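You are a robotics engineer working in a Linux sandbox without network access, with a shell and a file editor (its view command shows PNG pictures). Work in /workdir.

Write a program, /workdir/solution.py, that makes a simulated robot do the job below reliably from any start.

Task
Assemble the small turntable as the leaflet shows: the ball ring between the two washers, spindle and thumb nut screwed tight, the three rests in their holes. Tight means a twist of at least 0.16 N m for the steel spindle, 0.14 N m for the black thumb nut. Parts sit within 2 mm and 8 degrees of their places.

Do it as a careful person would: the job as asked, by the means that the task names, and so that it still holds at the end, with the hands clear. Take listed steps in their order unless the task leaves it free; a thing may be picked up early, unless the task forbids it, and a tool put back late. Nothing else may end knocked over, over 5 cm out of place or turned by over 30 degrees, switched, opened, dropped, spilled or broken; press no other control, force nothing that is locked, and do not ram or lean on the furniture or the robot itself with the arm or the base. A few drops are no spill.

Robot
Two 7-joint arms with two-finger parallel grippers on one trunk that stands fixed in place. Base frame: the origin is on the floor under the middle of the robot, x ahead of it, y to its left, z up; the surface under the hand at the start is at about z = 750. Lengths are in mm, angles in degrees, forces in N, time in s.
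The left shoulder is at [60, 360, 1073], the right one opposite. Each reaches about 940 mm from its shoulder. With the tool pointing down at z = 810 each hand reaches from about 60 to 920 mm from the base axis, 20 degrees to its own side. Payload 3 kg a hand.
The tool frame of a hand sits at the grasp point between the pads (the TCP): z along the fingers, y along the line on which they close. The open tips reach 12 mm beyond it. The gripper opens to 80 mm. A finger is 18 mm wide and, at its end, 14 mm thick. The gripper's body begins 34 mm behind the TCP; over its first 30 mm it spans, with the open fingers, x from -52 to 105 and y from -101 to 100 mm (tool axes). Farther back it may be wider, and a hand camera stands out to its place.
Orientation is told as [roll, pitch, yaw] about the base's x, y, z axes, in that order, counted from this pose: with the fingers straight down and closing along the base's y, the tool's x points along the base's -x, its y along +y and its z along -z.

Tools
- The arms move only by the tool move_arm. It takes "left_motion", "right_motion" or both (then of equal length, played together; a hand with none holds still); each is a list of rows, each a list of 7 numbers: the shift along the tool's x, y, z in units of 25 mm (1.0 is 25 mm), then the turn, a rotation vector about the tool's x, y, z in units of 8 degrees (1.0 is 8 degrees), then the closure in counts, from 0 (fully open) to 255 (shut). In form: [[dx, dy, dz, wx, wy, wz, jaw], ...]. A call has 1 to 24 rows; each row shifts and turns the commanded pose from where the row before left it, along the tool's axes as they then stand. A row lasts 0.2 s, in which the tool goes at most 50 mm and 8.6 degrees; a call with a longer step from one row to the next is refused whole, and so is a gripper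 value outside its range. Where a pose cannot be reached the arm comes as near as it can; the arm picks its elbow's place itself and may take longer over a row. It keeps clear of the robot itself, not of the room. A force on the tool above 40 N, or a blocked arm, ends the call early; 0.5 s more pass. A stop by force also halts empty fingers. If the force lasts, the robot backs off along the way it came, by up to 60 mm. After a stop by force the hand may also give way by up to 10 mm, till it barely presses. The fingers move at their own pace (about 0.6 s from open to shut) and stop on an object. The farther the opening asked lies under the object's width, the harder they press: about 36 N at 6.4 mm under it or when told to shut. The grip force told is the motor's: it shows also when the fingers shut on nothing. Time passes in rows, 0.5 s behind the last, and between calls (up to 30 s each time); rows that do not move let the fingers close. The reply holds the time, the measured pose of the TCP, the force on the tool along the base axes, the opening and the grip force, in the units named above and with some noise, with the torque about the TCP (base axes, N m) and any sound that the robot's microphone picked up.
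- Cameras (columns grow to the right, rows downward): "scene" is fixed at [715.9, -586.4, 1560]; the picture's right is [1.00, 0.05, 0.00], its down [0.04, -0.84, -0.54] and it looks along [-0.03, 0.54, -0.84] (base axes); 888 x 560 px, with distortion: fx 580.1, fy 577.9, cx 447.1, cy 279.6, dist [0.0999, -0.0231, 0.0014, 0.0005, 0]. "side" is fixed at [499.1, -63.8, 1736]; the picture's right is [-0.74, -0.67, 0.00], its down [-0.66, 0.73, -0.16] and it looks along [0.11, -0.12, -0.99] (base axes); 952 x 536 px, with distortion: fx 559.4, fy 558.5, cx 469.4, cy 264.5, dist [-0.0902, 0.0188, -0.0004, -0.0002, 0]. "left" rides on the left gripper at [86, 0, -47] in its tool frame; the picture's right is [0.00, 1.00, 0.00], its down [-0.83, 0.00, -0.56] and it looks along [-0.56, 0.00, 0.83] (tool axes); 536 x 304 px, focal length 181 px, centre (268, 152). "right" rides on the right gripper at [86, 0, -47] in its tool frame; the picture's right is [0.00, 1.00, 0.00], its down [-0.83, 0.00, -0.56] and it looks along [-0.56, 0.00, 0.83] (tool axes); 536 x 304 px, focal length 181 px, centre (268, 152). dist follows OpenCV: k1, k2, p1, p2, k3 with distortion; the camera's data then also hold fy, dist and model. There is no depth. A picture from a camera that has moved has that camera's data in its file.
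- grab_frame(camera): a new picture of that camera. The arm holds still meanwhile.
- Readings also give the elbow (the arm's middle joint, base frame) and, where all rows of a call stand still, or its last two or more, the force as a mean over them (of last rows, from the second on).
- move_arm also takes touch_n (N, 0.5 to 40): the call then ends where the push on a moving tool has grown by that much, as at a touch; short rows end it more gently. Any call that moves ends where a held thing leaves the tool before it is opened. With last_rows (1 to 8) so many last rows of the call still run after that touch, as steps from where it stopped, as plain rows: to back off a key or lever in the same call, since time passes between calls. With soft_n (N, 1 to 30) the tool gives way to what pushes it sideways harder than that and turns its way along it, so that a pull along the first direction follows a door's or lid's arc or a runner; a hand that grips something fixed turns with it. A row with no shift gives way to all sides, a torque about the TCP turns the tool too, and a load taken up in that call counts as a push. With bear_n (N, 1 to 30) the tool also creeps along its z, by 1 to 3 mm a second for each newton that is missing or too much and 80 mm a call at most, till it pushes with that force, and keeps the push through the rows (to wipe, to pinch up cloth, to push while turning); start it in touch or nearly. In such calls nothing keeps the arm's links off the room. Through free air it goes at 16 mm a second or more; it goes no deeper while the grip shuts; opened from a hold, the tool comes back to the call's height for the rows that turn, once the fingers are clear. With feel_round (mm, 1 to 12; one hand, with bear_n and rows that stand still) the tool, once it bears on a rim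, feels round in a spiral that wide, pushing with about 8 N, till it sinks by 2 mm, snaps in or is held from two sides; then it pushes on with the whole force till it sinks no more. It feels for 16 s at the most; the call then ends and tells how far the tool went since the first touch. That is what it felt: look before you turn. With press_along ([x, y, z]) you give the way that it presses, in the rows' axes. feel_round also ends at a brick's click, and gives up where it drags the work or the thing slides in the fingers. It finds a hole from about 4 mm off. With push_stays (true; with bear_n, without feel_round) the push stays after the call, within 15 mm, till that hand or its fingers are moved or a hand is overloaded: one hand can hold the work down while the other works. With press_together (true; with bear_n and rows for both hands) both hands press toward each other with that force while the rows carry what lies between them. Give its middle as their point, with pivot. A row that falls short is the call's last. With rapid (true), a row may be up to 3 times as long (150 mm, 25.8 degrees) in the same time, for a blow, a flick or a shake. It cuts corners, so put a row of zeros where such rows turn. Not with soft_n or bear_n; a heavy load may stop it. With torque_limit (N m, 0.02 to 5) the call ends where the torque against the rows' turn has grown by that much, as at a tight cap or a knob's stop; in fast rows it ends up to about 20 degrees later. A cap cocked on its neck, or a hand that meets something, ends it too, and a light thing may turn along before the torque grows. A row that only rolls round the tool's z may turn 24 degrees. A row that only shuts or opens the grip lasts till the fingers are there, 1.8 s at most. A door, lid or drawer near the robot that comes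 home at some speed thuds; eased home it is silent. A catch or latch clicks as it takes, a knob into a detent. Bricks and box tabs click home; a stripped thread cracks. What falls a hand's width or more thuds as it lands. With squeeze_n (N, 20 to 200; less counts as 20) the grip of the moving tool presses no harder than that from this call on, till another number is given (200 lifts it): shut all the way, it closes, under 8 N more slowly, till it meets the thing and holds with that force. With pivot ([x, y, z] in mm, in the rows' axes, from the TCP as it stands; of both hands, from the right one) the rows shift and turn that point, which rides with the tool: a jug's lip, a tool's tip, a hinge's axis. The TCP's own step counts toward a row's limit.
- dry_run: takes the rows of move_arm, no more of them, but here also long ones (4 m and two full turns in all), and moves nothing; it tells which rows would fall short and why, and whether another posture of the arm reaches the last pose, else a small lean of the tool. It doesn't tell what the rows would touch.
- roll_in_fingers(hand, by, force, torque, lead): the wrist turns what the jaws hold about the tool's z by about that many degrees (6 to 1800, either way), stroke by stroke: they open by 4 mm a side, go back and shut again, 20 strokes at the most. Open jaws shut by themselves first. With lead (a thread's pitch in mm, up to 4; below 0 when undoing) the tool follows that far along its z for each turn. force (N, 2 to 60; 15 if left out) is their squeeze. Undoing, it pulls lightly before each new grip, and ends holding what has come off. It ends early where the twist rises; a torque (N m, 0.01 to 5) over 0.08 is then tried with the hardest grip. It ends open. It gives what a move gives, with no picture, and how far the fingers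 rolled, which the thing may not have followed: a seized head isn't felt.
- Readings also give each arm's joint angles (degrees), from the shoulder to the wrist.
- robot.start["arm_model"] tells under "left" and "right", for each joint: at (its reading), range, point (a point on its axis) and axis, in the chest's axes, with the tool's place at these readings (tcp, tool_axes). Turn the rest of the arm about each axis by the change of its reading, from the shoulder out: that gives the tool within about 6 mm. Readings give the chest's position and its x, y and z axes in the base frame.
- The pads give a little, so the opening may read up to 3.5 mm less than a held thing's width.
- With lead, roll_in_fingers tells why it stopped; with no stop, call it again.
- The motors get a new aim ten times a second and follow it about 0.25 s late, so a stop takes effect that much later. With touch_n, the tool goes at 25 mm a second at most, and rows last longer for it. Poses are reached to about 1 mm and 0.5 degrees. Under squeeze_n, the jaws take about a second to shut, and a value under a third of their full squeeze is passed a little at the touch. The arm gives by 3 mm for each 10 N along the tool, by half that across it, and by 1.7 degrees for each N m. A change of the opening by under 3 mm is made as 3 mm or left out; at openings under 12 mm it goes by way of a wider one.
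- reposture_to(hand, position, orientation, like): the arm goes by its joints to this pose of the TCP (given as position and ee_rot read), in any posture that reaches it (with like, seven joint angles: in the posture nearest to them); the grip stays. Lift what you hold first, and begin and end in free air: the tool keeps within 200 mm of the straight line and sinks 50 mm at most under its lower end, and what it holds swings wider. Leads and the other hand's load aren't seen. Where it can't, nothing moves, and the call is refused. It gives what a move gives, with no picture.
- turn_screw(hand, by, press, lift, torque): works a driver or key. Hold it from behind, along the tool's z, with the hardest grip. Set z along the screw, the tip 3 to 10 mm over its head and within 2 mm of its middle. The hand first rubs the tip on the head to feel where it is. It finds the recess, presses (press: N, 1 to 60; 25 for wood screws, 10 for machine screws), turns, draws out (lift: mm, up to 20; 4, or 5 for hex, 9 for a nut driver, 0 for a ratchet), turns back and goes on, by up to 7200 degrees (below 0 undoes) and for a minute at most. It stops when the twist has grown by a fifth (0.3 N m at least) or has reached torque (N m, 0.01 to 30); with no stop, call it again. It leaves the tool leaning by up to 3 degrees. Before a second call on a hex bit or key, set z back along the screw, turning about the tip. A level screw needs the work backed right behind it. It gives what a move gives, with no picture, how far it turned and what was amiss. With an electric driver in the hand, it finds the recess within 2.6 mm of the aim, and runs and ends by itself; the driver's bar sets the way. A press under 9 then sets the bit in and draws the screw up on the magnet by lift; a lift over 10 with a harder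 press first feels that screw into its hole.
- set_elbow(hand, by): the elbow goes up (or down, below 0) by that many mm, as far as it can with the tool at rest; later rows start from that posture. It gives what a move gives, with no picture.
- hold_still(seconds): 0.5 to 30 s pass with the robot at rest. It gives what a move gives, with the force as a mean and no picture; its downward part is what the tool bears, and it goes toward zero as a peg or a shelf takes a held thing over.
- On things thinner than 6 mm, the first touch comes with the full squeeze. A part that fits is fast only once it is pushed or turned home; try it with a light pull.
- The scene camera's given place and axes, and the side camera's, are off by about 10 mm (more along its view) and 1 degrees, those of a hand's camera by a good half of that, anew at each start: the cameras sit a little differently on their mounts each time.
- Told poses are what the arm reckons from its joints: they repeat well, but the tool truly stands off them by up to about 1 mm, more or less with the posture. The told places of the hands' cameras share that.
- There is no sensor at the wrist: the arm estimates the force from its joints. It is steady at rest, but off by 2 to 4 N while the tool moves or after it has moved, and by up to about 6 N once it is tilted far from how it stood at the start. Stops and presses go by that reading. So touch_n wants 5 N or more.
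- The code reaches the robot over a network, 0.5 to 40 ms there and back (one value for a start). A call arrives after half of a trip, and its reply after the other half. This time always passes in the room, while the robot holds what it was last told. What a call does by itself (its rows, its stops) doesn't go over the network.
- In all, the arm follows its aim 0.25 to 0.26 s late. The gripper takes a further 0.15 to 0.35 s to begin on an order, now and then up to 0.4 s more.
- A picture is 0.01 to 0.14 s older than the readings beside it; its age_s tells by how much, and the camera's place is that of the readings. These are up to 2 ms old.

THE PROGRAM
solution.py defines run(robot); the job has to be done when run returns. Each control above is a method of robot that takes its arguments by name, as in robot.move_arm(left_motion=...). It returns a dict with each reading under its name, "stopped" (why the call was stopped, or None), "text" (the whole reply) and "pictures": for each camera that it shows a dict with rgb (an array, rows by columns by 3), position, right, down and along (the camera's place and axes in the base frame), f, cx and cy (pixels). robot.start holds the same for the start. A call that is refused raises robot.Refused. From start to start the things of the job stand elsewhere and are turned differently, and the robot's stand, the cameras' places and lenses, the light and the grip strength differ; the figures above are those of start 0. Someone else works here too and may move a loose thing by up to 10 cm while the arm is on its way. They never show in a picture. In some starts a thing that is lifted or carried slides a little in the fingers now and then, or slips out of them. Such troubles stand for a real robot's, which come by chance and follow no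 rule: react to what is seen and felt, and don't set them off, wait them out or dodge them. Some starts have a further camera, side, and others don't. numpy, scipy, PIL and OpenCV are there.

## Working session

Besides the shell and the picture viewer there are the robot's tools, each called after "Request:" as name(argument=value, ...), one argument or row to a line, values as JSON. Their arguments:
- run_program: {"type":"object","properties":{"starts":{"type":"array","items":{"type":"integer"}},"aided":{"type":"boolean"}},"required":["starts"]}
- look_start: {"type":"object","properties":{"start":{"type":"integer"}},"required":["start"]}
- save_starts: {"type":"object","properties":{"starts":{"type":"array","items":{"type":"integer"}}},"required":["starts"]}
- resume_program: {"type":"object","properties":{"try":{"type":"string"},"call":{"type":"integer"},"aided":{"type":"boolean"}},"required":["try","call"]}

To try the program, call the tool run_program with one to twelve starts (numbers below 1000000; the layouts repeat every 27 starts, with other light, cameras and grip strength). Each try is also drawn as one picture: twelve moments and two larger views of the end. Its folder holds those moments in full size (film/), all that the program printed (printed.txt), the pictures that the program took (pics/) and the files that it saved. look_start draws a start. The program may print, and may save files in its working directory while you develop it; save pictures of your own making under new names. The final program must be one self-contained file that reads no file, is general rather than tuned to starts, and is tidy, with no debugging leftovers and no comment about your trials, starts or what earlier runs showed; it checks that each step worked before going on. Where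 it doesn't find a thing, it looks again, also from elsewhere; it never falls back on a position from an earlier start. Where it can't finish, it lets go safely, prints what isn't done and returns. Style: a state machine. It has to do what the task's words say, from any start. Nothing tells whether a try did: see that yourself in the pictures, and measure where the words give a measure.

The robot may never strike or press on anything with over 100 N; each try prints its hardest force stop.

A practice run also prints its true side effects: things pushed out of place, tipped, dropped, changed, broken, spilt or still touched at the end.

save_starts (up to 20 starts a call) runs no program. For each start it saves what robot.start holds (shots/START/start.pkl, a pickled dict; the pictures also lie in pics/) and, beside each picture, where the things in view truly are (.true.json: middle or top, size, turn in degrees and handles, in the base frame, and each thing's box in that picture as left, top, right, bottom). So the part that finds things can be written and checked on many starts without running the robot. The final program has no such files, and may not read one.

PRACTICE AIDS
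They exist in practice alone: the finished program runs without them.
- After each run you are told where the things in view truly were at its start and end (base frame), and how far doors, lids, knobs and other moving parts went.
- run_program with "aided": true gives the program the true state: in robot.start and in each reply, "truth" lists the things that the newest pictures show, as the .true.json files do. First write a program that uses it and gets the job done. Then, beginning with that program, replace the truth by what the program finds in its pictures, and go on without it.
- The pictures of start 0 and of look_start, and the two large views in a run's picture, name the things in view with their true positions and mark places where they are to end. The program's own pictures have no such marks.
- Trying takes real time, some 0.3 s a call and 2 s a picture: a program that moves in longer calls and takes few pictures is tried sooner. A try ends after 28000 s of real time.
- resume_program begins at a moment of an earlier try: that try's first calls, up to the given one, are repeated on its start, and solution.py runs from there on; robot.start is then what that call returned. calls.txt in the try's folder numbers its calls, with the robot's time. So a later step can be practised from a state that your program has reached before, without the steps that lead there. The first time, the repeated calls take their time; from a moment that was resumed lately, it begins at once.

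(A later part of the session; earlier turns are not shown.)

```bash
cd /workdir; cat src/g_plan.py src/b_shapes.py; cat dev/build.py dev/x_one.py dev/brief.sh
```

```text
# --------------------------------------------------------------------------- choosing poses

# A grip: the part's width, the heights on it that the pads may take (the best first), and how
# far beyond the TCP they take it.
Grip = namedtuple("Grip", "width heights depth")
GRIPS = {"spindle": Grip(20, (41, 34, 48), 0), "washer": Grip(40, (2,), 4),
         "ring": Grip(40, (3,), 3), "head": Grip(42, (17,), 6), "nut": Grip(28, (5.5,), 8.5),
         "rest": Grip(16, (25, 19, 31), 0)}

# A slender part that lies out of the way can be fetched lengthwise: by its flange, or by its ends.
LENGTHWISE = {"spindle": Grip(12, (15,), 20), "rest": Grip(40, (20,), 0)}

# A thread: its pitch, the twist to ask for and the twist that counts as tight (N m).
Thread = namedtuple("Thread", "pitch torque tight")
THREADS = {"spindle": Thread(1.5, 0.28, 0.16), "nut": Thread(1.25, 0.26, 0.14)}
SAFETY = 1.15

# Heights: the top of the low things on the table, and those of the TCP for looking and parking.
LOW_TOP, CLOSE_VIEW, HUNTING_VIEW, HIGH_VIEW, PARKED = (
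    TABLE_Z + z for z in (100, 140, 155, 250, 320))

# Palm, camera, the palm's back and wrist, as ranges along the tool's x, y and z.
BODY = (((-34, 34), (-102, 102), (-130, -35)), ((30, 108), (-27, 27), (-130, -35)),
        ((-53, -30), (-45, 45), (-130, -34)), ((-60, 60), (-60, 60), (-270, -130)))
LEAST_GAP, AMPLE_GAP = 1.5, 15.0
WIDE_PLAY, NARROW_PLAY = 16.0, 8.0
YAWS = np.arange(0, 360, 15)
LEANS = (0, 8, -8, 15, -15, 22, -22, 30, -30, -40, -50)
SET_DOWN_LEANS = (-50, 22)
HEAD_TURNS = np.arange(-160, 181, 20)
CHANGE_COST, SET_DOWN_COST = 10.0, 200.0

# The hands stay ahead of this x; a part this far from the foot can be taken in any way.
NEAREST_X, CLEAR_OF_HEAD = 330.0, 220.0

Choice = namedtuple("Choice", "cost pose detail", defaults=(None,))
NO_CHOICE = Choice(np.inf, None)
Grasp = namedtuple("Grasp", "width opening height")
Pick = namedtuple("Pick", "hand grasp hole")


def hand_boxes(openings):
    """The hand's body and what its fingers sweep between two openings: box, axis, low and high."""
    boxes = list(BODY)
    for side in (-1, 1):
        for half, thick, z in ((9, 14, (-10, TIP - 1.2)), (11, 27, (-35, -10))):
            boxes.append(((-half, half), sorted(side * (np.array(openings) / 2 + [0, thick])), z))
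    return np.array(boxes, float)


def depths(pose, boxes):
    """How far each box reaches under the TCP."""
    return -(boxes * tool_axes(pose)[2][:, None]).min(2).sum(1)


def gaps(pose, points, openings=(0, FULL_OPENING)):
    """How far each of the hand's boxes stays from these points and from the table."""
    boxes, local = hand_boxes(openings), (points - pose.place) @ tool_axes(pose)
    outside = np.maximum(boxes[:, None, :, 0] - local, local - boxes[:, None, :, 1])
    nearest = np.linalg.norm(np.maximum(outside, 0), axis=2).min(1, initial=np.inf)
    return np.minimum(nearest, pose.place[2] - depths(pose, boxes) - TABLE_Z)


def hang(pose, held):
    """How far the lowest point of the hand, or of what it holds, lies under the TCP."""
    lowest = depths(pose, hand_boxes((0, FULL_OPENING))).max()
    if held:
        points = surface(held.shape, held.offset, held.axis) @ tool_axes(pose).T
        lowest = max(lowest, -points[:, 2].min())
    return float(lowest)


def poses_round(spot, offset, yaws, lean, openings, points, most_lift=0):
    """Poses that bring an offset in the tool's axes down to a spot, rated by their crowding.

    A pose that does not clear the points is lifted a little, or else left out."""
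    points = points[np.linalg.norm((points - spot)[:, :2], axis=1) < 150 + 2 * abs(lean)]
    choices = []
    for yaw in yaws:
        pose = Pose(spot, yaw, lean)
        pose = shifted(pose, -tool_axes(pose) @ offset)
        for lift in np.arange(0, most_lift + 0.1):
            room = gaps(raised(pose, lift), points, openings)
            if room.min() < LEAST_GAP:
                continue
            if all(gaps(raised(pose, lift + up), points, openings).min() > 0 for up in (20, 45)):
                crowding = np.sum(np.maximum(1 - room / AMPLE_GAP, 0) ** 2)
                choices.append(Choice(10 * crowding + lift, raised(pose, lift)))
            break
    return choices


def rated_for(hand, choices):
    """The choices that this hand can take, with its effort added to their cost, the best first."""
    rated = []
    for cost, pose, detail in choices:
        pose = pose._replace(yaw=nearest_angle(pose.yaw, hand.middle_yaw(pose.place)))
        over = raised(pose, max(CLOSE_VIEW + 25 - pose.place[2], 45))
        spare = min(hand.spare_reach(pose), hand.spare_reach(over))
        swing = abs(pose.yaw - hand.azimuth(pose.place))
        failures = sum(apart(pose.place, other.place) < 80 and abs(pose.yaw - other.yaw) < 25
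                       and abs(pose.lean - other.lean) < 25 for other in hand.shunned)
        strain = max(0.0, -hand.spare_turn(pose), -hand.spare_room(pose))
        if spare >= 0 and strain <= 20 and (abs(pose.lean) < STEEP or swing <= 125):
            cost += swing / 60 + max(0.0, 15 - spare) / 2 + 3 * strain + 30 * failures ** 2
            rated.append(Choice(cost, pose, detail))
    return sorted(rated, key=lambda choice: choice.cost)


def easiest(hand, choices):
    """The best choice that the hand reaches."""
    return next((choice for choice in rated_for(hand, choices)[:8] if hand.reaches(choice.pose)),
                NO_CHOICE)


def grasp_of(place, axes, part, height):
    """How a part comes to sit in fingers at this place; they centre it and set it square."""
    axis = part.axis @ axes
    axis = unit(axis * ([0, 1, 0] if abs(axis[1]) > 0.7 else [1, 0, 1]))
    spot = (part.place + height * part.axis - place) @ axes * [1, 0, 1]
    return Held(IN_THE_AIR[part.kind], spot - height * axis, axis)


def upright_lean(held):
    """The lean of the tool that sets the held part upright; none does if it is held lengthwise."""
    x, y, z = held.axis
    return np.inf if abs(y) > 0.7 else float(np.degrees(np.arctan2(-x, -z)))


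def laying_lean(kind, lean):
    """The lean for laying down a part that this lean would set upright.

    A rest cannot stand on its pin, and the camera is in the way of leaning far forward."""
    if np.isinf(lean):
        return 0.0
    stays_lying = {"rest": abs(lean), "spindle": lean}.get(kind, 0) > STEEP
    return lean - np.sign(lean) * LEVEL_TILTS[kind][-1] * stays_lying


def plan_goal(bench, hand, part, held, holes, yaws=YAWS):
    """The pose that sets a held part where the hand lets go of it, and into which hole."""
    step, lean, width = bench.step, upright_lean(held), GRIPS[part.kind].width
    if not -93 < lean < 35:
        return NO_CHOICE
    points, choices = bench.obstacles(part), []
    for hole in holes:
        spot = bench.target(hole) + (step.mouth - step.seat) * (part.kind in THREADS) * UP
        # The far holes are filled first: a rest that has fallen over can go only into a near one.
        nearness = HOLE_CIRCLE + apart(bench.foot, hand.shoulder) - apart(spot, hand.shoulder)
        extra = (lean / 15) ** 2 + nearness / 10 * (abs(lean) < STEEP)
        choices += [Choice(cost + extra, pose, hole) for cost, pose, _ in
                    poses_round(spot, held.offset, yaws, lean, (width - 2, width + WIDE_PLAY),
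                                points, 14 if part.kind in ("washer", "ring") else 0)]
    return easiest(hand, choices)


def grasps(bench, part):
    """Rated poses that take a part, each with its Grasp."""
    points = bench.obstacles()
    skews = {yaw: abs(part.axis @ heading(yaw + 90)) for yaw in YAWS + bearing(part.axis)}
    most_skew = 0.52 if part.kind in LENGTHWISE else 0.12
    ways = [(GRIPS[part.kind], {yaw: skew for yaw, skew in skews.items() if skew < most_skew})]
    if part.kind in LENGTHWISE:
        ways += [(LENGTHWISE[part.kind], {yaw: 0.6 for yaw, skew in skews.items() if skew > 0.95})]
    for (width, heights, depth), yaws in ways:
        most_lift = np.clip(TIP - depth, 4, 11)
        flat = part.strayed and heights[0] < TIP
        for lean, play, height, aside in product(LEANS, (WIDE_PLAY, NARROW_PLAY),
                                                 heights if part.strayed else heights[:1],
                                                 (0, -6, 6) if flat else (0,)):
            extra = (abs(lean) / 2 + 25 * (play == NARROW_PLAY) + abs(height - heights[0])
                     + 5 * abs(aside))
            # Leaning pads get at a flat part only with their lower corners.
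            offset = np.array([aside or 3.5 * np.sign(lean) * flat, 0, depth])
            for cost, pose, _ in poses_round(part.place + height * part.axis, offset, yaws, lean,
                                             [width + play] * 2, points, most_lift):
                yield Choice(cost + extra + 60 * yaws[pose.yaw], pose,
                             Grasp(width, width + play, height))


def plan_pick(bench, hands, part, holes):
    """The best way to take a part and bring it to its place; hands[0] is the one at work.

    A grasp that cannot set the part upright serves to lay it down elsewhere, at a cost."""
    choices, best = list(grasps(bench, part)), NO_CHOICE
    for hand in hands:
        goals = {}
        for cost, pose, grasp in rated_for(hand, choices):
            cost += CHANGE_COST * (hand is not hands[0])
            if cost >= best.cost:
                break
            held = grasp_of(pose.place, tool_axes(pose), part, grasp.height)
            lean = np.round(upright_lean(held))
            if (lean, grasp.height) not in goals:
                goals[lean, grasp.height] = plan_goal(bench, hand, part, held, holes)
            goal, laying = goals[lean, grasp.height], laying_lean(part.kind, lean)
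            cost += min(goal.cost, SET_DOWN_COST + abs(laying - np.clip(laying, *SET_DOWN_LEANS)))
            if cost < best.cost and hand.reaches(pose):
                best = Choice(cost, pose, Pick(hand, grasp, goal.detail if goal.pose else holes[0]))
    return best


def plan_set_down(bench, hands, part):
    """A pose just over a free spot, from which the held part can be taken up in a better way."""
    hand, other = hands
    lean = float(np.clip(laying_lean(part.kind, upright_lean(hand.held)), *SET_DOWN_LEANS))
    points, choices = bench.obstacles(part), []
    middle = hand.held.offset + part.shape.height / 2 * hand.held.axis
    level = Pose(HERE[0], 0, lean)
    height = hang(level, hand.held) + tool_axes(level)[2] @ middle + 10
    for rank, spot in enumerate(bench.free_spots(part)[:20]):
        over = Pose(spot + height * UP, 0, lean)
        extra = rank / 2 + max(0.0, 40 - other.spare_reach(over)) / 8
        for cost, pose, _ in poses_round(over.place, middle, YAWS, lean, (0, FULL_OPENING), points):
            # What lies with its top toward the robot is the easiest to take up again.
            pointing = tool_axes(pose) @ hand.held.axis @ heading(hand.azimuth(spot))
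            choices.append(Choice(cost + extra + 8 * (1 + pointing), pose))
    return easiest(hand, choices)


def plan_slide(bench, hands, part):
    """The slide of the turntable over the table that best clears a part lying under its head."""
    points = np.vstack([bench.holder, bench.leaflet]
                       + [surface(other.shape, other.place, other.axis) for other in bench.loose])

    def room(slide):
        return min(np.linalg.norm((points - bench.foot - slide)[:, :2], axis=1).min(), HEAD.radius)

    def in_reach(slide):
        over = Pose(at_height(bench.foot + slide, CLOSE_VIEW), 0, 0)
        return over.place[0] > NEAREST_X + HEAD.radius and any(
            min(hand.spare_reach(over), hand.spare_room(over)) > 10 for hand in hands)

    slides = [length * heading(angle) for length in (45, 70, 95) for angle in YAWS]
    slides = [slide for slide in slides if in_reach(slide)
              and all(room(share * slide) >= room(0) for share in (0.25, 0.5, 0.75, 1))]
    return max([0 * UP] + slides, key=lambda slide: min(
        apart(bench.foot + slide, part.middle), CLEAR_OF_HEAD) - np.linalg.norm(slide) / 4)


def plan_head_turn(bench, hands, part, holes):
    """The turn of the head that brings an open hole to a hand that holds a rest nearly level."""
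    axis = tilted(95, 0)
    held = Held(part.shape, -GRIPS[part.kind].heights[0] * axis, axis)
    costs = []
    for by in HEAD_TURNS:
        turned = copy(bench)
        turned.head_turn += by
        costs.append([min(plan_goal(turned, hand, part, held, holes).cost, SET_DOWN_COST)
                      for hand in hands])
    costs = np.array(costs)
    costs += (np.roll(costs, 1, 0) + np.roll(costs, -1, 0)) / 10
    return int(HEAD_TURNS[np.argmin(costs.min(1) + abs(HEAD_TURNS) / 20 - 30 * (HEAD_TURNS == 0))])
# --------------------------------------------------------------------------- the parts' shapes

# A cue tells how the inside of an edge differs from its outside, as weights on the
# logarithmic brightness, blueness and redness, on a contrast of any kind, and on a dark line.
Cue = namedtuple("Cue", "bright blue red any line", defaults=(0,) * 5)
BLUE, GREY, BRASS = Cue(blue=1.1), Cue(blue=3.0), Cue(blue=-2.5)
DARK, RED, ANY, LINE = Cue(bright=-1.6), Cue(red=2.2), Cue(any=1), Cue(line=1)
DULL, PALE = Cue(bright=-3.0), Cue(bright=3.0)

Circle = namedtuple("Circle", "radius z cue arc", defaults=("all",))
Wall = namedtuple("Wall", "radius bottom top cue")
Solid = namedtuple("Solid", "bore radius bottom top")


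@dataclass(frozen=True)
class Shape:
    """Visible circles, visible cylinder walls and solid rings, about the z axis."""

    circles: tuple
    solids: tuple
    walls: tuple = ()

    def __add__(self, other):
        return Shape(self.circles + other.circles, self.solids + other.solids,
                     self.walls + other.walls)

    def raised(self, by):
        def lift(item):
            return item._replace(bottom=item.bottom + by, top=item.top + by)
        return Shape(tuple(c._replace(z=c.z + by) for c in self.circles),
                     tuple(map(lift, self.solids)), tuple(map(lift, self.walls)))

    def on_any_ground(self, weight=1.0):
        """The same shape, with any contrast counting where its cues count on wood."""
        def plain(item):
            if item.cue in (LINE, RED, ANY):
                return item
            return item._replace(cue=item.cue._replace(any=weight))
        return Shape(tuple(map(plain, self.circles)), self.solids, tuple(map(plain, self.walls)))

    def hidden(self):
        """The shape as a mere obstacle to sight."""
        return Shape((), self.solids)

    @property
    def height(self):
        return max(solid.top for solid in self.solids)

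    @property
    def radius(self):
        return max(solid.radius for solid in self.solids)


FOOT = Shape(
    (Circle(62, 12.5, BLUE, "far"), Circle(61.8, 0.5, BLUE, "near"), Circle(5.2, 33.3, DARK)),
    (Solid(0, 62, 0, 12.5), Solid(5.2, 24, 0, 34)))
SPINDLE = Shape(
    (Circle(20.3, 20.6, GREY, "far"), Circle(20.6, 20, GREY, "near"),
     Circle(10, 56.9, ANY), Circle(9.7, 20.5, ANY, "near")),
    (Solid(0, 4.5, 0, 9), Solid(0, 20.7, 9, 21), Solid(0, 10, 21, 57.5), Solid(0, 4, 57, 68)),
    (Wall(10, 23, 55, ANY),))
WASHER = Shape(
    (Circle(19.6, 3.8, GREY, "far"), Circle(19.7, 3.2, GREY, "near"), Circle(10.3, 3.5, DARK)),
    (Solid(10.3, 20, 0, 4),))
RING = Shape(
    (Circle(20, 4.6, BRASS, "far"), Circle(20, 1.2, BRASS, "near"), Circle(10.3, 4.8, DARK)),
    (Solid(10.3, 20, 1, 5), Solid(13, 17, 0, 6)))
HEAD = Shape(
    (Circle(74.8, 8.8, GREY, "far"), Circle(69, 9.3, LINE), Circle(60, 9.3, LINE),
     Circle(40, 9.3, LINE), Circle(30, 9.3, LINE), Circle(10.2, 23, DARK)),
    (Solid(10.2, 75, 0, 9), Solid(10.2, 21, 0, 23)))
NUT = Shape(
    (Circle(13.6, 10.7, DARK, "far"), Circle(13.6, 0.7, DARK, "near"), Circle(4.2, 11, DARK)),
    (Solid(4.2, 14, 0, 11),), (Wall(13.7, 2, 9, DARK),))
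REST = Shape(
    (Circle(7.8, 8.8, RED, "near"), Circle(8, 33, DARK, "near"), Circle(7.3, 36.6, DARK, "far")),
    (Solid(0, 3.8, 0, 9), Solid(0, 8, 9, 36.5), Solid(0, 5, 36, 40)), (Wall(8, 11, 31, RED),))
HEAD_FROM_AFAR = Shape(
    (Circle(74.8, 8.8, GREY, "far"), Circle(74.8, 6, GREY, "near"), Circle(10.2, 23, DARK)),
    HEAD.solids)
HOLE = Shape((Circle(4.3, 9, ANY),), (Solid(4.3, 9, 0, 9),))

SHAPES = {"foot": FOOT, "spindle": SPINDLE, "washer": WASHER, "ring": RING, "head": HEAD,
          "nut": NUT, "rest": REST}

# In the air, the lower edges of a part show as well.
IN_THE_AIR = {kind: (SHAPES[kind] + Shape(circles, ())).on_any_ground() for kind, circles in {
    "spindle": (Circle(20.5, 9.2, ANY, "near"), Circle(3.7, 68, ANY, "far")),
    "washer": (Circle(19.8, 0.2, ANY, "near"), Circle(10.3, 0.2, ANY, "far")),
    "ring": (Circle(10.3, 1, ANY, "far"),), "head": (), "nut": (),
    "rest": (Circle(3.6, 0.4, ANY, "near"),)}.items()}

# A part that has fallen over shows its walls rather than its top.
ON_ITS_SIDE = {
    "spindle": Shape(
        (Circle(4.2, 0.3, ANY), Circle(20.4, 9.3, ANY), Circle(20.4, 20.7, ANY),
         Circle(10, 56.9, ANY), Circle(3.7, 68, ANY)), SPINDLE.solids,
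        (Wall(4.5, 1, 8, GREY), Wall(20.7, 10, 20, GREY), Wall(10, 23, 55, GREY),
         Wall(4, 60, 67, GREY))),
    "washer": Shape(
        (Circle(19.8, 0.2, DULL), Circle(19.8, 3.8, DULL), Circle(10.3, 0.2, PALE),
         Circle(10.3, 3.8, PALE)), WASHER.solids),
    "ring": Shape(
        (Circle(19.9, 1.2, BRASS), Circle(19.9, 4.8, BRASS), Circle(10.3, 1.2, GREY),
         Circle(10.3, 4.8, GREY)), RING.solids),
    "nut": Shape(
        (Circle(13.6, 0.5, ANY), Circle(13.6, 10.5, ANY)), NUT.solids, NUT.walls),
    "rest": Shape(
        (Circle(3.6, 0.3, ANY), Circle(7.8, 9.2, ANY), Circle(8, 33, ANY), Circle(5, 39, ANY)),
        REST.solids, (Wall(3.8, 1, 8, RED), Wall(8, 11, 31, RED), Wall(7.6, 34, 37, DARK)))}

# The tilts in which each part can lie on a level surface, or leaning on a low edge.
LEVEL_TILTS = {"spindle": (0, 29, 106.5), "washer": (0, 90), "ring": (0, 90), "head": (0,),
               "nut": (0, 90), "rest": (0, 90)}
LEANING_TILTS = {"spindle": (75, 129), "washer": (28,), "ring": (28,), "head": (12,),
                 "nut": (35,), "rest": (50,)}


def tilt_of(axis):
    return float(np.degrees(np.arccos(np.clip(axis[2], -1, 1))))


def tilted(tilt, toward):
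    return turn(tilt * heading(toward + 90)) @ UP


def looks(kind, axis):
    """The shape by which a part is known on any ground when its axis points this way."""
    if tilt_of(axis) > STEEP and kind in ON_ITS_SIDE:
        return ON_ITS_SIDE[kind].on_any_ground(0.6)
    return (HEAD_FROM_AFAR if kind == "head" else SHAPES[kind]).on_any_ground(0.8)


# Where the parts stand on their holder: kind, x, y about its middle, and height over the table.
HOLDER = (("spindle", 36, 78, 7), ("ring", -38, 68, 24),
          ("washer", -38, 0, 24), ("washer", -38, -68, 24),
          ("rest", 36, 10, 7), ("rest", 36, -36, 7), ("rest", 36, -82, 7))
HOLDER_SIZE = np.array([136.0, 216.0, 16.0])
PEG = Shape((), (Solid(0, 15, 16, 24), Solid(0, 10, 24, 27)))

# The leaflet stands on its long edge and leans back: its width, depth and height.
LEAFLET_SIZE = np.array([420.0, 134.0, 265.0])


import sys,glob
s='\n\n\n'.join(open(f).read().strip('\n') for f in sorted(glob.glob('/workdir/src/[a-z]_*.py')))+'\n'
if 'final' in sys.argv: s=''.join(l for l in s.splitlines(True) if not l.rstrip().endswith('# DEV'))
else: s+=open('/workdir/dev/tap.py').read()
if 'resume' in sys.argv:
    import pickle,base64
    run=glob.glob(f'/workdir/runs/{sys.argv[2]}*')[0];n=int(sys.argv[3]);st,b=pickle.load(open(run+'/snaps.pkl','rb'))[n]
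    s+=f"SNAP = ({st!r}, {base64.b64encode(b)!r}); BASE = {n}\n"
    if len(sys.argv)>4: s+=open(sys.argv[4]).read()
    print(run,st)
elif len(sys.argv)>1 and sys.argv[1].endswith('.py'): s+=open(sys.argv[1]).read()
compile(s,'solution.py','exec'); open('/workdir/solution.py','w').write(s); print(len(s.splitlines()),'lines')
class Stop(Exception): pass
def experiment(job):
    global HOOK
    d = job.bench.done
    def HOOK(job, state):
        if job.bench.done > d: raise Stop
    try: job.run(State[SNAP[0]])
    except Stop: print('step done')
#!/bin/bash
# brief.sh RUN [from-regex]: compact state trace
grep -v "^    \(dry\|cal\|stock\|hole\|part\|entry\|roll\|stack\|held\|SOUND\|mount\|survey\|leaflet\|INJ\)" /workdir/runs/$1*/notes.txt | sed 's/foot\[[^]]*\]t0//; s/stopped in row.*//; s/\.\([0-9]\)[0-9]/.\1/g; s/  */ /g' | cut -c1-${W:-150}
```

```bash
cd /workdir; cat dev/t_plan.py; (time timeout 550 python dev/t_plan.py "range(27)") 2>&1 | tail -40 | cut -c1-220; python dev/build.py resume 049_start3008 56 dev/x_one.py; ls runs | tail -5
```

```text
exec(open('/workdir/dev/env.py').read())
class Fake:
    def __init__(s,st): s.start=st
    def dry_run(s,**k): return {'text':'every row is in reach'}
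def true_bench(s):
    T=truth(s);b=Bench();b.foot=at_height(T['foot'][0],750);m=at_height(T['holder'][0],750);yaw=T['holder'][0][3]
    best=min((apart(holder_places(m,y)[0],T['spindle'][0]),y) for y in yaw+np.arange(0,360,90));yaw=best[1]
    parts=[Part(k,p) for (k,*_),p in zip(HOLDER,holder_places(m,yaw))]+[Part(k,at_height(T[k][0],750)) for k in('head','nut')]
    half=HOLDER_SIZE/2
    top=box_corners(np.linspace(-half[0],half[0],24),np.linspace(-half[1],half[1],37),[16])@turn(yaw*UP).T+m
    b.holder=np.vstack([top]+[surface(PEG,at_height(p.place,750)) for p in parts if p.kind in('washer','ring')]);b.loose=parts
    b.spots=[at_height(p,750) for p in [b.foot]+[p.place for p in parts]]
    L=T.get('leaflet',[np.array([1500.,0,800,0])])[0];ly=min(L[3]+np.arange(0,360,90),key=lambda y:abs((y+90-bearing(L[:3]-b.foot)+180)%360-180))
    sh=box_corners(np.linspace(-.5,.5,36),np.linspace(0,1,25),[0]);b.leaflet=leaflet_sheet(at_height(L,750)-67*heading(ly+90),ly,sh[:,0],sh[:,1])
    st=pickle.load(open(f'/workdir/shots/{s}/start.pkl','rb'));r=dict(st)
    return b,[Hand(Fake(st),side,r) for side in('right','left')]
if __name__=='__main__':
  for s in eval(sys.argv[1]):
    b,hands=true_bench(s);hands.sort(key=lambda h:apart(h.shoulder,b.foot)-100*h.sense);out=[];t=time.time()
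    for i,step in enumerate(STEPS):
        part=next(p for p in b.loose if p.kind==step.kind);holes=[h for h in HOLES if h not in b.filled] if step.kind=='rest' else [None]
        c=plan_pick(b,hands,part,holes)
        if c.pose is None: out.append('NONE')
        else:
            h=c.detail.hand;hands.sort(key=lambda x:x is not h)
            out.append(f"{h.side[0]}{c.cost:.0f}/{c.pose.lean}{'n' if c.detail.grasp.opening<GRIPS[part.kind].width+10 else ''}")
            if step.kind=='rest': b.filled.append(c.detail.hole)
        b.loose.remove(part);b.done+=1
    print(s,' '.join(out),'%.0fs'%(time.time()-t),flush=True)
0 r25/8 r49/0 r47/0 r42/0 r20/0 r20/0 r22/0 r28/0 r31/0 21s
1 r16/0 r49/0 r47/0 r43/0 r20/0 r20/0 r22/0 r28/0 r31/0 18s
2 l43/22 l52/0 l47/0 l50/8 l20/0 l37/15 l46/22 r42/0 r31/0 20s
3 r20/8 r49/0 r53/8 r42/0 r27/8 r26/0 r23/0 r26/0 r31/0 18s
4 r41/-30 r49/0 r54/8 r42/0 r20/0 r20/0 r34/8 r29/0 r31/0 16s
5 r28/15 r49/0 r56/8 r43/0 r20/0 r20/0 r22/0 r27/0 r31/0 19s
6 r37/22 r49/0 r53/8 r42/0 r20/0 r32/8 r34/8 r29/0 r31/0 18s
7 r35/22 r49/0 r53/0 r42/0 r20/0 r20/0 r35/8 r32/0 r31/0 17s
8 r38/22 r52/0 r59/15 r45/0 r23/0 r23/0 r35/8 r31/0 r42/-15 22s
9 r25/15 r53/0 r54/8 r47/0 r25/0 r25/0 r31/0 r36/8 r44/-15 20s
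10 r16/0 r49/0 r47/0 r42/0 r20/0 r20/0 r22/0 r27/0 r31/0 19s
11 r20/8 r49/0 r47/0 r42/0 r27/8 r20/0 r23/0 r26/0 r31/0 20s
12 r20/8 r49/0 r47/0 r43/0 r20/0 r20/0 r27/0 r31/8 r31/0 21s
13 r20/8 r49/0 r47/0 r42/0 r20/0 r20/0 r22/0 r27/0 r31/0 24s
14 r20/8 r49/0 r47/0 r42/0 r20/0 r20/0 r22/0 r28/0 r31/0 20s
15 r25/15 r49/0 r48/0 r42/0 r20/0 r20/0 r22/0 r27/0 r31/0 21s
16 r16/0 r49/0 r47/0 r42/0 r20/0 r25/0 r22/0 r27/0 r31/0 18s
17 r42/-30 r49/0 r56/8 r42/0 r20/0 r20/0 r34/8 r25/0 r31/0 18s
18 r20/8 r49/0 r47/0 r43/0 r20/0 r20/0 r22/0 r27/0 r31/0 18s
19 r28/15 r57/8 r54/8 r50/8 r27/8 r28/8 r33/0 r38/8 r47/-15 21s
20 r16/0 r49/0 r47/0 r43/0 r20/0 r33/-15 r22/0 r29/0 r30/0 17s
21 r18/0 r49/0 r47/0 r42/0 r20/0 r20/0 r22/0 r27/0 r31/0 16s
22 r20/8 r51/0 r49/0 r44/0 r22/0 r23/0 r31/0 r32/0 r42/15 21s
23 r28/15 r49/0 r47/0 r42/0 r20/0 r20/0 r26/0 r26/0 r31/0 18s
24 r25/15 r49/0 r47/0 r42/0 r20/0 r31/8 r22/0 r27/0 r31/0 17s
25 r16/0 r49/0 r47/0 r42/0 r20/0 r20/0 r22/0 r27/0 r31/0 19s
26 r20/8 r49/0 r47/0 r43/0 r20/0 r20/0 r22/0 r28/0 r31/0 17s

real	8m34.412s
user	8m29.194s
sys	0m4.837s
/workdir/runs/049_start3008 ALIGN
2086 lines
049_start3006
049_start3007
049_start3008
049_start3009
049_start3010
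```

Request:
resume_program(
  try="049_start3008",
  call=56,
  aided=true,
)

```text
start 3008: the program ran to its end; ended at 367 s after 32 calls; force stops 0; side effects: none; picture: runs/050_start3008/film.png
truly, at the start (base frame, mm): iron turntable foot middle [588.0, 113.0, 767.0], turned 127.0 degrees; steel washer middle [665.0, -146.0, 776.0], turned -13.0 degrees; brass ball ring middle [695.0, -14.0, 777.0], turned -13.0 degrees; steel washer middle [680.0, -80.0, 776.0], turned -13.0 degrees; turntable head middle [500.0, 293.0, 761.0], turned 119.0 degrees; red pot rest middle [754.0, -87.0, 777.0], turned -13.0 degrees; red pot rest middle [744.0, -131.0, 777.0], turned -13.0 degrees; red pot rest middle [734.0, -176.0, 777.0], turned -13.0 degrees; steel spindle middle [769.0, -20.0, 791.0], turned 167.0 degrees; black thumb nut middle [466.0, 38.0, 755.0], turned -24.0 degrees; parts holder middle [717.0, -88.0, 763.0], turned -13.0 degrees; small turntable leaflet middle [876.0, 151.0, 883.0], turned -48.0 degrees
truly, at the end (base frame, mm): iron turntable foot middle [585.0, 113.0, 767.0], turned 125.0 degrees; steel washer middle [665.0, -146.0, 776.0], turned -13.0 degrees; brass ball ring middle [695.0, -14.0, 777.0], turned -13.0 degrees; steel washer middle [680.0, -80.0, 776.0], turned -13.0 degrees; turntable head middle [500.0, 293.0, 761.0], turned 119.0 degrees; red pot rest middle [754.0, -87.0, 777.0], turned -13.0 degrees; red pot rest middle [744.0, -132.0, 777.0], turned -13.0 degrees; red pot rest middle [734.0, -177.0, 777.0], turned -13.0 degrees; steel spindle middle [585.0, 113.0, 809.0], turned -124.0 degrees; black thumb nut middle [466.0, 38.0, 755.0], turned -24.0 degrees; parts holder middle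 [717.0, -89.0, 763.0], turned -13.0 degrees; small turntable leaflet middle [876.0, 151.0, 883.0], turned -48.0 degrees
The spindle is tight: the twist rose to 0.28 N m.
step done
```

```bash
cd /workdir; W=140 dev/brief.sh 050_start3008 | head -30; python dev/build.py resume 049_start3003 98 dev/x_one.py
```

```text
#56 t171 0 spindle ALIGN 
 goal 45.7 ([587.4 113.4 825.2] 165.0 -91.9) None
#62 t180 0 spindle SEAT spindle[482, 141, 851]t1
 seat True [-0.3 -0.3 1.4] (-4.6 -2.5 -0.5) 
#67 t187 0 spindle SCREW 
#85 t364 0 spindle INSPECT spindle[585, 113, 809]t0
 inspect [-0.3 -0.6 1.1] 0.6 0.7
#88 t367 1 washer PLAN washer[665, -146, 776]t0 washer[680, -80, 776]t0
/workdir/runs/049_start3003 ALIGN
2086 lines
```

Request:
resume_program(
  try="049_start3003",
  call=98,
  aided=true,
)

```text
start 3003: the program ran to its end; ended at 457 s after 40 calls; force stops 0; side effects: none; picture: runs/051_start3003/film.png
truly, at the start (base frame, mm): iron turntable foot middle [567.0, -35.0, 767.0], turned -48.0 degrees; steel washer middle [724.0, -140.0, 776.0], turned -21.0 degrees; brass ball ring middle [772.0, -12.0, 777.0], turned -21.0 degrees; steel washer middle [748.0, -76.0, 776.0], turned -21.0 degrees; turntable head middle [534.0, 232.0, 761.0], turned 180.0 degrees; red pot rest middle [821.0, -93.0, 777.0], turned -21.0 degrees; red pot rest middle [805.0, -136.0, 777.0], turned -21.0 degrees; red pot rest middle [788.0, -179.0, 777.0], turned -21.0 degrees; steel spindle middle [845.0, -29.0, 791.0], turned 159.0 degrees; black thumb nut middle [455.0, 25.0, 755.0], turned 132.0 degrees; parts holder middle [784.0, -89.0, 763.0], turned -21.0 degrees
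truly, at the end (base frame, mm): iron turntable foot middle [565.0, -35.0, 767.0], turned -49.0 degrees; steel washer middle [724.0, -140.0, 776.0], turned -21.0 degrees; brass ball ring middle [761.0, -20.0, 776.0], turned -23.0 degrees; steel washer middle [750.0, -77.0, 776.0], turned -20.0 degrees; turntable head middle [534.0, 232.0, 761.0], turned 180.0 degrees; red pot rest middle [821.0, -93.0, 777.0], turned -21.0 degrees; red pot rest middle [805.0, -136.0, 777.0], turned -21.0 degrees; red pot rest middle [788.0, -179.0, 777.0], turned -21.0 degrees; steel spindle middle [565.0, -35.0, 809.0], turned -36.0 degrees; black thumb nut middle [455.0, 25.0, 755.0], turned 132.0 degrees; parts holder middle [784.0, -89.0, 763.0], turned -21.0 degrees; small turntable leaflet middle [904.0, 229.0, 883.0], turned -36.0 degrees
SEAT was cut short: the left hand did not get to [561. -47. 845.]
The spindle is tight: the twist rose to 0.28 N m.
step done
```

```bash
cd /workdir; W=140 dev/brief.sh 051_start3003 | head -30; python dev/build.py resume 049_start3003 43 dev/x_one.py
```

```text
#98 t254 0 spindle ALIGN 
 goal 52.3 ([562.1 -44.7 821.2] -120.0 -92.0) None
#105 t267 0 spindle SEAT spindle[511, -130, 854]t1
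 short ([ 515.4 -125.3 853.5] -119.7 -92.2) (left joints allow a turn about the tool's z of: [140.0, -180.0] chest position: [0.4, -0.2, 107
 BLOCKED the left hand did not get to [561. -47. 845.] None ([ 505.5 -139.2 858.3] -120.6 -92.0)
#107 t269 0 spindle RETREAT 
#107 t269 0 spindle ALIGN 
 goal 52.3 ([561.1 -46.6 821.2] -120.0 -92.0) None
#113 t274 0 spindle SEAT spindle[509, -133, 863]t0
 seat True [-0.2 -0.1 0.1] (2.2 -0.6 -1.2) 
#118 t281 0 spindle SCREW 
#135 t451 0 spindle INSPECT spindle[565, -35, 809]t0
 inspect [-0.3 0.2 1.1] 0.8 0.8
#138 t457 1 washer PLAN washer[724, -140, 776]t0 washer[750, -77, 776]t0
/workdir/runs/049_start3003 GRASP
2086 lines
```

Request:
resume_program(
  try="049_start3003",
  call=43,
  aided=true,
)

```text
start 3003: the program ran to its end; ended at 348 s after 54 calls; force stops 0; side effects: none; picture: runs/052_start3003/film.png
truly, at the start (base frame, mm): iron turntable foot middle [567.0, -35.0, 767.0], turned -48.0 degrees; steel washer middle [724.0, -140.0, 776.0], turned -21.0 degrees; brass ball ring middle [772.0, -12.0, 777.0], turned -21.0 degrees; steel washer middle [748.0, -76.0, 776.0], turned -21.0 degrees; turntable head middle [534.0, 232.0, 761.0], turned 180.0 degrees; red pot rest middle [821.0, -93.0, 777.0], turned -21.0 degrees; red pot rest middle [805.0, -136.0, 777.0], turned -21.0 degrees; red pot rest middle [788.0, -179.0, 777.0], turned -21.0 degrees; steel spindle middle [845.0, -29.0, 791.0], turned 159.0 degrees; black thumb nut middle [455.0, 25.0, 755.0], turned 132.0 degrees; parts holder middle [784.0, -89.0, 763.0], turned -21.0 degrees
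truly, at the end (base frame, mm): iron turntable foot middle [566.0, -36.0, 767.0], turned -49.0 degrees; steel washer middle [724.0, -140.0, 776.0], turned -21.0 degrees; brass ball ring middle [761.0, -20.0, 776.0], turned -23.0 degrees; steel washer middle [750.0, -77.0, 776.0], turned -20.0 degrees; turntable head middle [534.0, 232.0, 761.0], turned 180.0 degrees; red pot rest middle [821.0, -93.0, 777.0], turned -21.0 degrees; red pot rest middle [805.0, -136.0, 777.0], turned -21.0 degrees; red pot rest middle [788.0, -179.0, 777.0], turned -21.0 degrees; steel spindle middle [566.0, -36.0, 809.0], turned -137.0 degrees; black thumb nut middle [455.0, 25.0, 755.0], turned 132.0 degrees; parts holder middle [784.0, -89.0, 763.0], turned -21.0 degrees
The spindle is tight: the twist rose to 0.28 N m.
step done
```

```bash
cd /workdir; W=140 dev/brief.sh 052_start3003 | head -40; python dev/build.py resume 049_start3001 51 dev/x_one.py
```

```text
#43 t117 0 spindle GRASP spindle[651, -47, 766]t107
 early touch [ 0.4 -0.1 18.0]
#51 t128 0 spindle PLAN spindle[653, -46, 766]t106
 plan 144.2 ([651.9 -53.7 774.8] 112.9 15) (right (20 36.0 41) None)
#56 t134 0 spindle APPROACH 
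 stray 0.6
#60 t149 0 spindle GRASP spindle[653, -46, 766]t106
 grasp [3.3 0.2 2.5] 19.2 25.1
#66 t158 0 spindle ALIGN 
 goal 51.9 ([557.6 -26. 822.0] 135.0 -92.0) None
#72 t167 0 spindle SEAT spindle[489, 43, 852]t2
 seat True [0.2 0.2 1.2 ] (1.6 -0.6 -1.1) 
#79 t177 0 spindle SCREW 
#94 t343 0 spindle INSPECT spindle[566, -36, 809]t0
 inspect [-0.5 -0.3 0.5] 0.0 0.9
#97 t348 1 washer PLAN washer[724, -140, 776]t0 washer[750, -77, 776]t0
/workdir/runs/049_start3001 ALIGN
2086 lines
```

Request:
resume_program(
  try="049_start3001",
  call=51,
  aided=true,
)

```text
start 3001: the program ran to its end; ended at 438 s after 70 calls; force stops 0; side effects: none; picture: runs/053_start3001/film.png
truly, at the start (base frame, mm): iron turntable foot middle [720.0, -81.0, 767.0], turned -49.0 degrees; steel washer middle [756.0, -281.0, 776.0], turned -38.0 degrees; brass ball ring middle [840.0, -174.0, 777.0], turned -38.0 degrees; steel washer middle [798.0, -227.0, 776.0], turned -38.0 degrees; turntable head middle [576.0, 94.0, 761.0], turned 130.0 degrees; red pot rest middle [862.0, -265.0, 777.0], turned -38.0 degrees; red pot rest middle [834.0, -301.0, 777.0], turned -38.0 degrees; red pot rest middle [806.0, -338.0, 777.0], turned -38.0 degrees; steel spindle middle [904.0, -212.0, 791.0], turned 142.0 degrees; black thumb nut middle [520.0, -55.0, 755.0], turned -36.0 degrees; parts holder middle [828.0, -251.0, 763.0], turned -38.0 degrees
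truly, at the end (base frame, mm): iron turntable foot middle [719.0, -81.0, 767.0], turned -53.0 degrees; steel washer middle [756.0, -281.0, 776.0], turned -38.0 degrees; brass ball ring middle [837.0, -168.0, 778.0], turned 97.0 degrees; steel washer middle [798.0, -227.0, 776.0], turned -38.0 degrees; turntable head middle [576.0, 94.0, 761.0], turned 130.0 degrees; red pot rest middle [862.0, -265.0, 777.0], turned -38.0 degrees; red pot rest middle [834.0, -301.0, 777.0], turned -38.0 degrees; red pot rest middle [806.0, -338.0, 777.0], turned -38.0 degrees; steel spindle middle [719.0, -81.0, 809.0], turned -8.0 degrees; black thumb nut middle [520.0, -55.0, 755.0], turned -36.0 degrees; parts holder middle [828.0, -251.0, 763.0], turned -38.0 degrees; small turntable leaflet middle [952.0, 55.0, 883.0], turned -41.0 degrees; door middle [546.0, 899.0, 999.0], turned to 0.0 degrees (shut 0.0, open 100.0)
truly, parts that move: door turns from 0 (shut) to 100 (open) degrees: 0 at the start, 0 to 0 on the way, 0 at the end
The spindle is tight: the twist rose to 0.28 N m.
step done
```

```bash
cd /workdir; W=140 dev/brief.sh 053_start3001 | head -60
```

```text
#51 t134 0 spindle ALIGN 
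 goal inf None None
#51 t134 0 spindle SET_DOWN 
#56 t147 0 spindle HUNT 
 hunt (([ 611.7 -160.1 775.6] 106.5 0.3) ([ 671.6 -100.7 740.3] 0.0 0.2) ([ 703.8 -128.1 767.7] 106.5 0.1) ([700.4 -78.1 793.1] 127.8 0.1) (
 truth spindle[584, -143, 766]t107
 found [ 584.2 -142.6 766.0] [-0.8 0.5 -0.2]
#64 t165 0 spindle PLAN spindle[584, -143, 766]t107
 plan 71.5 ([ 578.6 -139.0 767.0] -32.5 22) (right (20 36.0 41) None)
#73 t195 0 spindle APPROACH 
 stray 0.6
#78 t206 0 spindle GRASP spindle[584, -143, 766]t107
 grasp [ 0.9 -0.0 1.1] 19.2 35.6
#82 t212 0 spindle ALIGN 
 goal 35.9 ([718.3 -77.5 823.0] 120.0 -84.6) None
#90 t225 0 spindle SEAT spindle[670, 7, 853]t1
 seat True [ 0.3 -0.3 -0.2] (1.7 4.1 0.3) 
#102 t241 0 spindle SCREW 
#118 t434 0 spindle INSPECT spindle[719, -81, 809]t0
 inspect [-0.6 -0.2 1.0] 0.5 0.8
#121 t438 1 washer PLAN washer[756, -281, 776]t0 washer[798, -227, 776]t0
```

```bash
cd /workdir; W=150 dev/brief.sh 049_start3007 | awk '/^#4[5-9][0-9]|^#5[0-9][0-9]/{p=1} p' | head -70; python dev/build.py resume 049_start3007 519 dev/x_one.py
```

```text
#453 t1011 5 nut ALIGN 
 goal 7.7 ([672.9 89.0 856.6] 45.0 0.3) None
#456 t1015 5 nut SEAT nut[673, 89, 884]t180
 seat True [ 0.1 -0.2 -5.4] (-1.2 -2.1 0.9) 
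#462 t1024 5 nut SCREW 
#486 t1399 5 nut INSPECT nut[673, 88, 840]t180
 inspect [ 0.0 -0.4 0.1] 0.5 0.9
#489 t1403 5 nut SCREW 
#519 t1784 5 nut INSPECT nut[673, 90, 840]t180
 inspect [-0.3 0.2 0.5 ] 0.5 1.0
#522 t1790 5 nut SCREW 
#550 t2173 5 nut INSPECT nut[673, 89, 840]t180
 inspect [0.0 0.1 0.4] 0.2 0.9
#554 t2182 5 nut SCREW 
#583 t2566 5 nut INSPECT nut[673, 89, 840]t180
 inspect [-0.3 0.2 0.0] 0.4 0.9
#586 t2571 5 nut SCREW 
#617 t2955 5 nut INSPECT nut[673, 89, 840]t180
 inspect [-0.6 0.0 0.2] 0.2 1.0
#620 t2961 5 nut SCREW 
#651 t3348 5 nut INSPECT nut[674, 89, 840]t180
 inspect [ 0.1 -0.0 0.1] 0.5 0.9
#655 t3357 5 nut SCREW 
#684 t3742 5 nut INSPECT nut[673, 90, 840]t180
 inspect [-0.4 0.4 0.2] 0.4 0.9
#687 t3747 5 nut SCREW 
#717 t4130 5 nut INSPECT nut[673, 89, 840]t180
 inspect [-0.4 0.0 0.2] 0.5 0.9
#720 t4137 5 nut SCREW 
#746 t4517 5 nut INSPECT nut[673, 90, 840]t180
 inspect [-0.1 0.1 0.4] 0.5 1.0
#750 t4526 5 nut SCREW 
#778 t4909 5 nut INSPECT nut[672, 89, 840]t180
 inspect [-0.2 -0.0 -0.1] 0.2 1.0
#781 t4914 5 nut GIVE_UP nut[672, 89, 840]t180
/workdir/runs/049_start3007 INSPECT
2086 lines
```

Request:
resume_program(
  try="049_start3007",
  call=519,
  aided=true,
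)

```text
start 3007: the program ran to its end; ended at 2879 s after 145 calls; force stops 0; side effects: none; picture: runs/054_start3007/film.png
truly, at the start (base frame, mm): iron turntable foot middle [642.0, 36.0, 767.0], turned -44.0 degrees; steel washer middle [644.0, -202.0, 776.0], turned -35.0 degrees; brass ball ring middle [722.0, -91.0, 777.0], turned -35.0 degrees; steel washer middle [683.0, -146.0, 776.0], turned -35.0 degrees; turntable head middle [434.0, 124.0, 761.0], turned -52.0 degrees; red pot rest middle [749.0, -181.0, 777.0], turned -35.0 degrees; red pot rest middle [723.0, -218.0, 777.0], turned -35.0 degrees; red pot rest middle [696.0, -256.0, 777.0], turned -35.0 degrees; steel spindle middle [789.0, -125.0, 791.0], turned 145.0 degrees; black thumb nut middle [571.0, -111.0, 755.0], turned -28.0 degrees; small turntable leaflet middle [912.0, 154.0, 883.0], turned -30.0 degrees; parts holder middle [714.0, -168.0, 763.0], turned -35.0 degrees
truly, at the end (base frame, mm): iron turntable foot middle [673.0, 89.0, 767.0], turned -44.0 degrees; steel washer middle [673.0, 89.0, 798.0], turned -17.0 degrees; brass ball ring middle [673.0, 89.0, 803.0], turned -167.0 degrees; steel washer middle [673.0, 89.0, 808.0], turned -47.0 degrees; turntable head middle [673.0, 89.0, 821.0], turned -79.0 degrees; red pot rest middle [749.0, -181.0, 777.0], turned -35.0 degrees; red pot rest middle [723.0, -219.0, 777.0], turned -35.0 degrees; red pot rest middle [696.0, -256.0, 777.0], turned -35.0 degrees; steel spindle middle [673.0, 89.0, 809.0], turned -103.0 degrees; black thumb nut middle [673.0, 89.0, 840.0], turned -69.0 degrees; parts holder middle [714.0, -168.0, 763.0], turned -35.0 degrees; small turntable leaflet middle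 [912.0, 154.0, 883.0], turned -30.0 degrees
The nut turns freely at its seat; it is tried the other way up.
The nut is tight: the twist rose to 0.26 N m.
step done
```

```bash
cd /workdir; W=140 dev/brief.sh 054_start3007 | head -70
```

```text
#519 t1784 5 nut INSPECT nut[673, 90, 840]t180
 inspect [-0.3 0.4 0.1] 0.5 0.9
#522 t1789 5 nut SCREW 
#550 t2170 5 nut INSPECT nut[673, 89, 840]t180
 inspect [-0.2 0.1 0.5] 0.3 1.0
#553 t2177 5 nut SCREW 
#579 t2557 5 nut INSPECT nut[674, 89, 840]t180
 inspect [0.1 0.0 0.2] 0.5 0.9
#583 t2565 5 nut PLAN nut[674, 89, 840]t180
 plan 327.1 ([672.9 87.9 849.1] 43.4 30) (right (28 44.0 5.5) None)
#586 t2572 5 nut APPROACH 
 stray 0.8
#590 t2583 5 nut GRASP nut[674, 89, 840]t180
 grasp [-0.2 -0.1 -0.1] 27.0 33.7
#594 t2590 5 nut ALIGN 
 goal inf None None
#594 t2590 5 nut SET_DOWN 
 MOVED nut ([469. 65. 765.] 161.0) [461. 68. 764.] 0.0
#601 t2602 5 nut HUNT 
 hunt (([459.8 62.3 764.0] 90.0 0.7) ([459.5 73.3 764.0] 90.0 0.7) ([459.6 73.3 764.0] 90.0 0.7) ([458.1 62.5 763.9] 90.0 0.4) ([463.2 73.8 
 truth nut[460, 68, 764]t90
 found [459.7 67.8 764.0] [ 0.0 -1. -0. ]
#608 t2616 5 nut PLAN nut[460, 68, 764]t90
 plan 234.0 ([459.7 67.9 773.2] 91.1 22) (right (28 44.0 5.5) None)
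#610 t2626 5 nut APPROACH 
 stray 0.8
#616 t2636 5 nut GRASP nut[460, 68, 764]t90
 grasp [-0.5 -0.1 -0.2] 26.4 32.9
#622 t2645 5 nut ALIGN 
 goal inf None None
#622 t2645 5 nut SET_DOWN 
#629 t2657 5 nut HUNT 
 hunt (([433.9 125.0 749.3] 0.0 0.9) ([433.9 125.0 749.3] 0.0 0.9) ([438.3 127.7 753.6] 77.0 0.5) ([429.6 128.5 755.0] 90.0 0.5) ([429.3 122
 truth nut[434, 125, 755]t0
 found [433.9 125.0 754.8] [-0. 0. 1.]
#636 t2671 5 nut PLAN nut[434, 125, 755]t0
 plan 21.6 ([433.9 125.0 763.3] 50.6 0) (right (28 44.0 5.5) None)
#638 t2683 5 nut APPROACH 
 stray 0.9
#643 t2693 5 nut GRASP nut[434, 125, 755]t0
 grasp [ 0.2 0.0 -0.4] 26.7 32.8
#647 t2699 5 nut ALIGN 
 goal 7.9 ([673.9 88.9 855.8] 45.0 0.0) None
#650 t2704 5 nut SEAT nut[674, 88, 883]t0
 seat True [ 0.0 0.2 -0.6] (-0.3 -1.1 0.5) 
#653 t2708 5 nut SCREW 
#661 t2874 5 nut INSPECT nut[673, 89, 840]t0
 inspect [ 0.0 -0. 0.0] 0.4 1.0
#664 t2879 6 rest PLAN rest[749, -181, 777]t0 rest[723, -219, 777]t0 rest[696, -256, 777]t0
```

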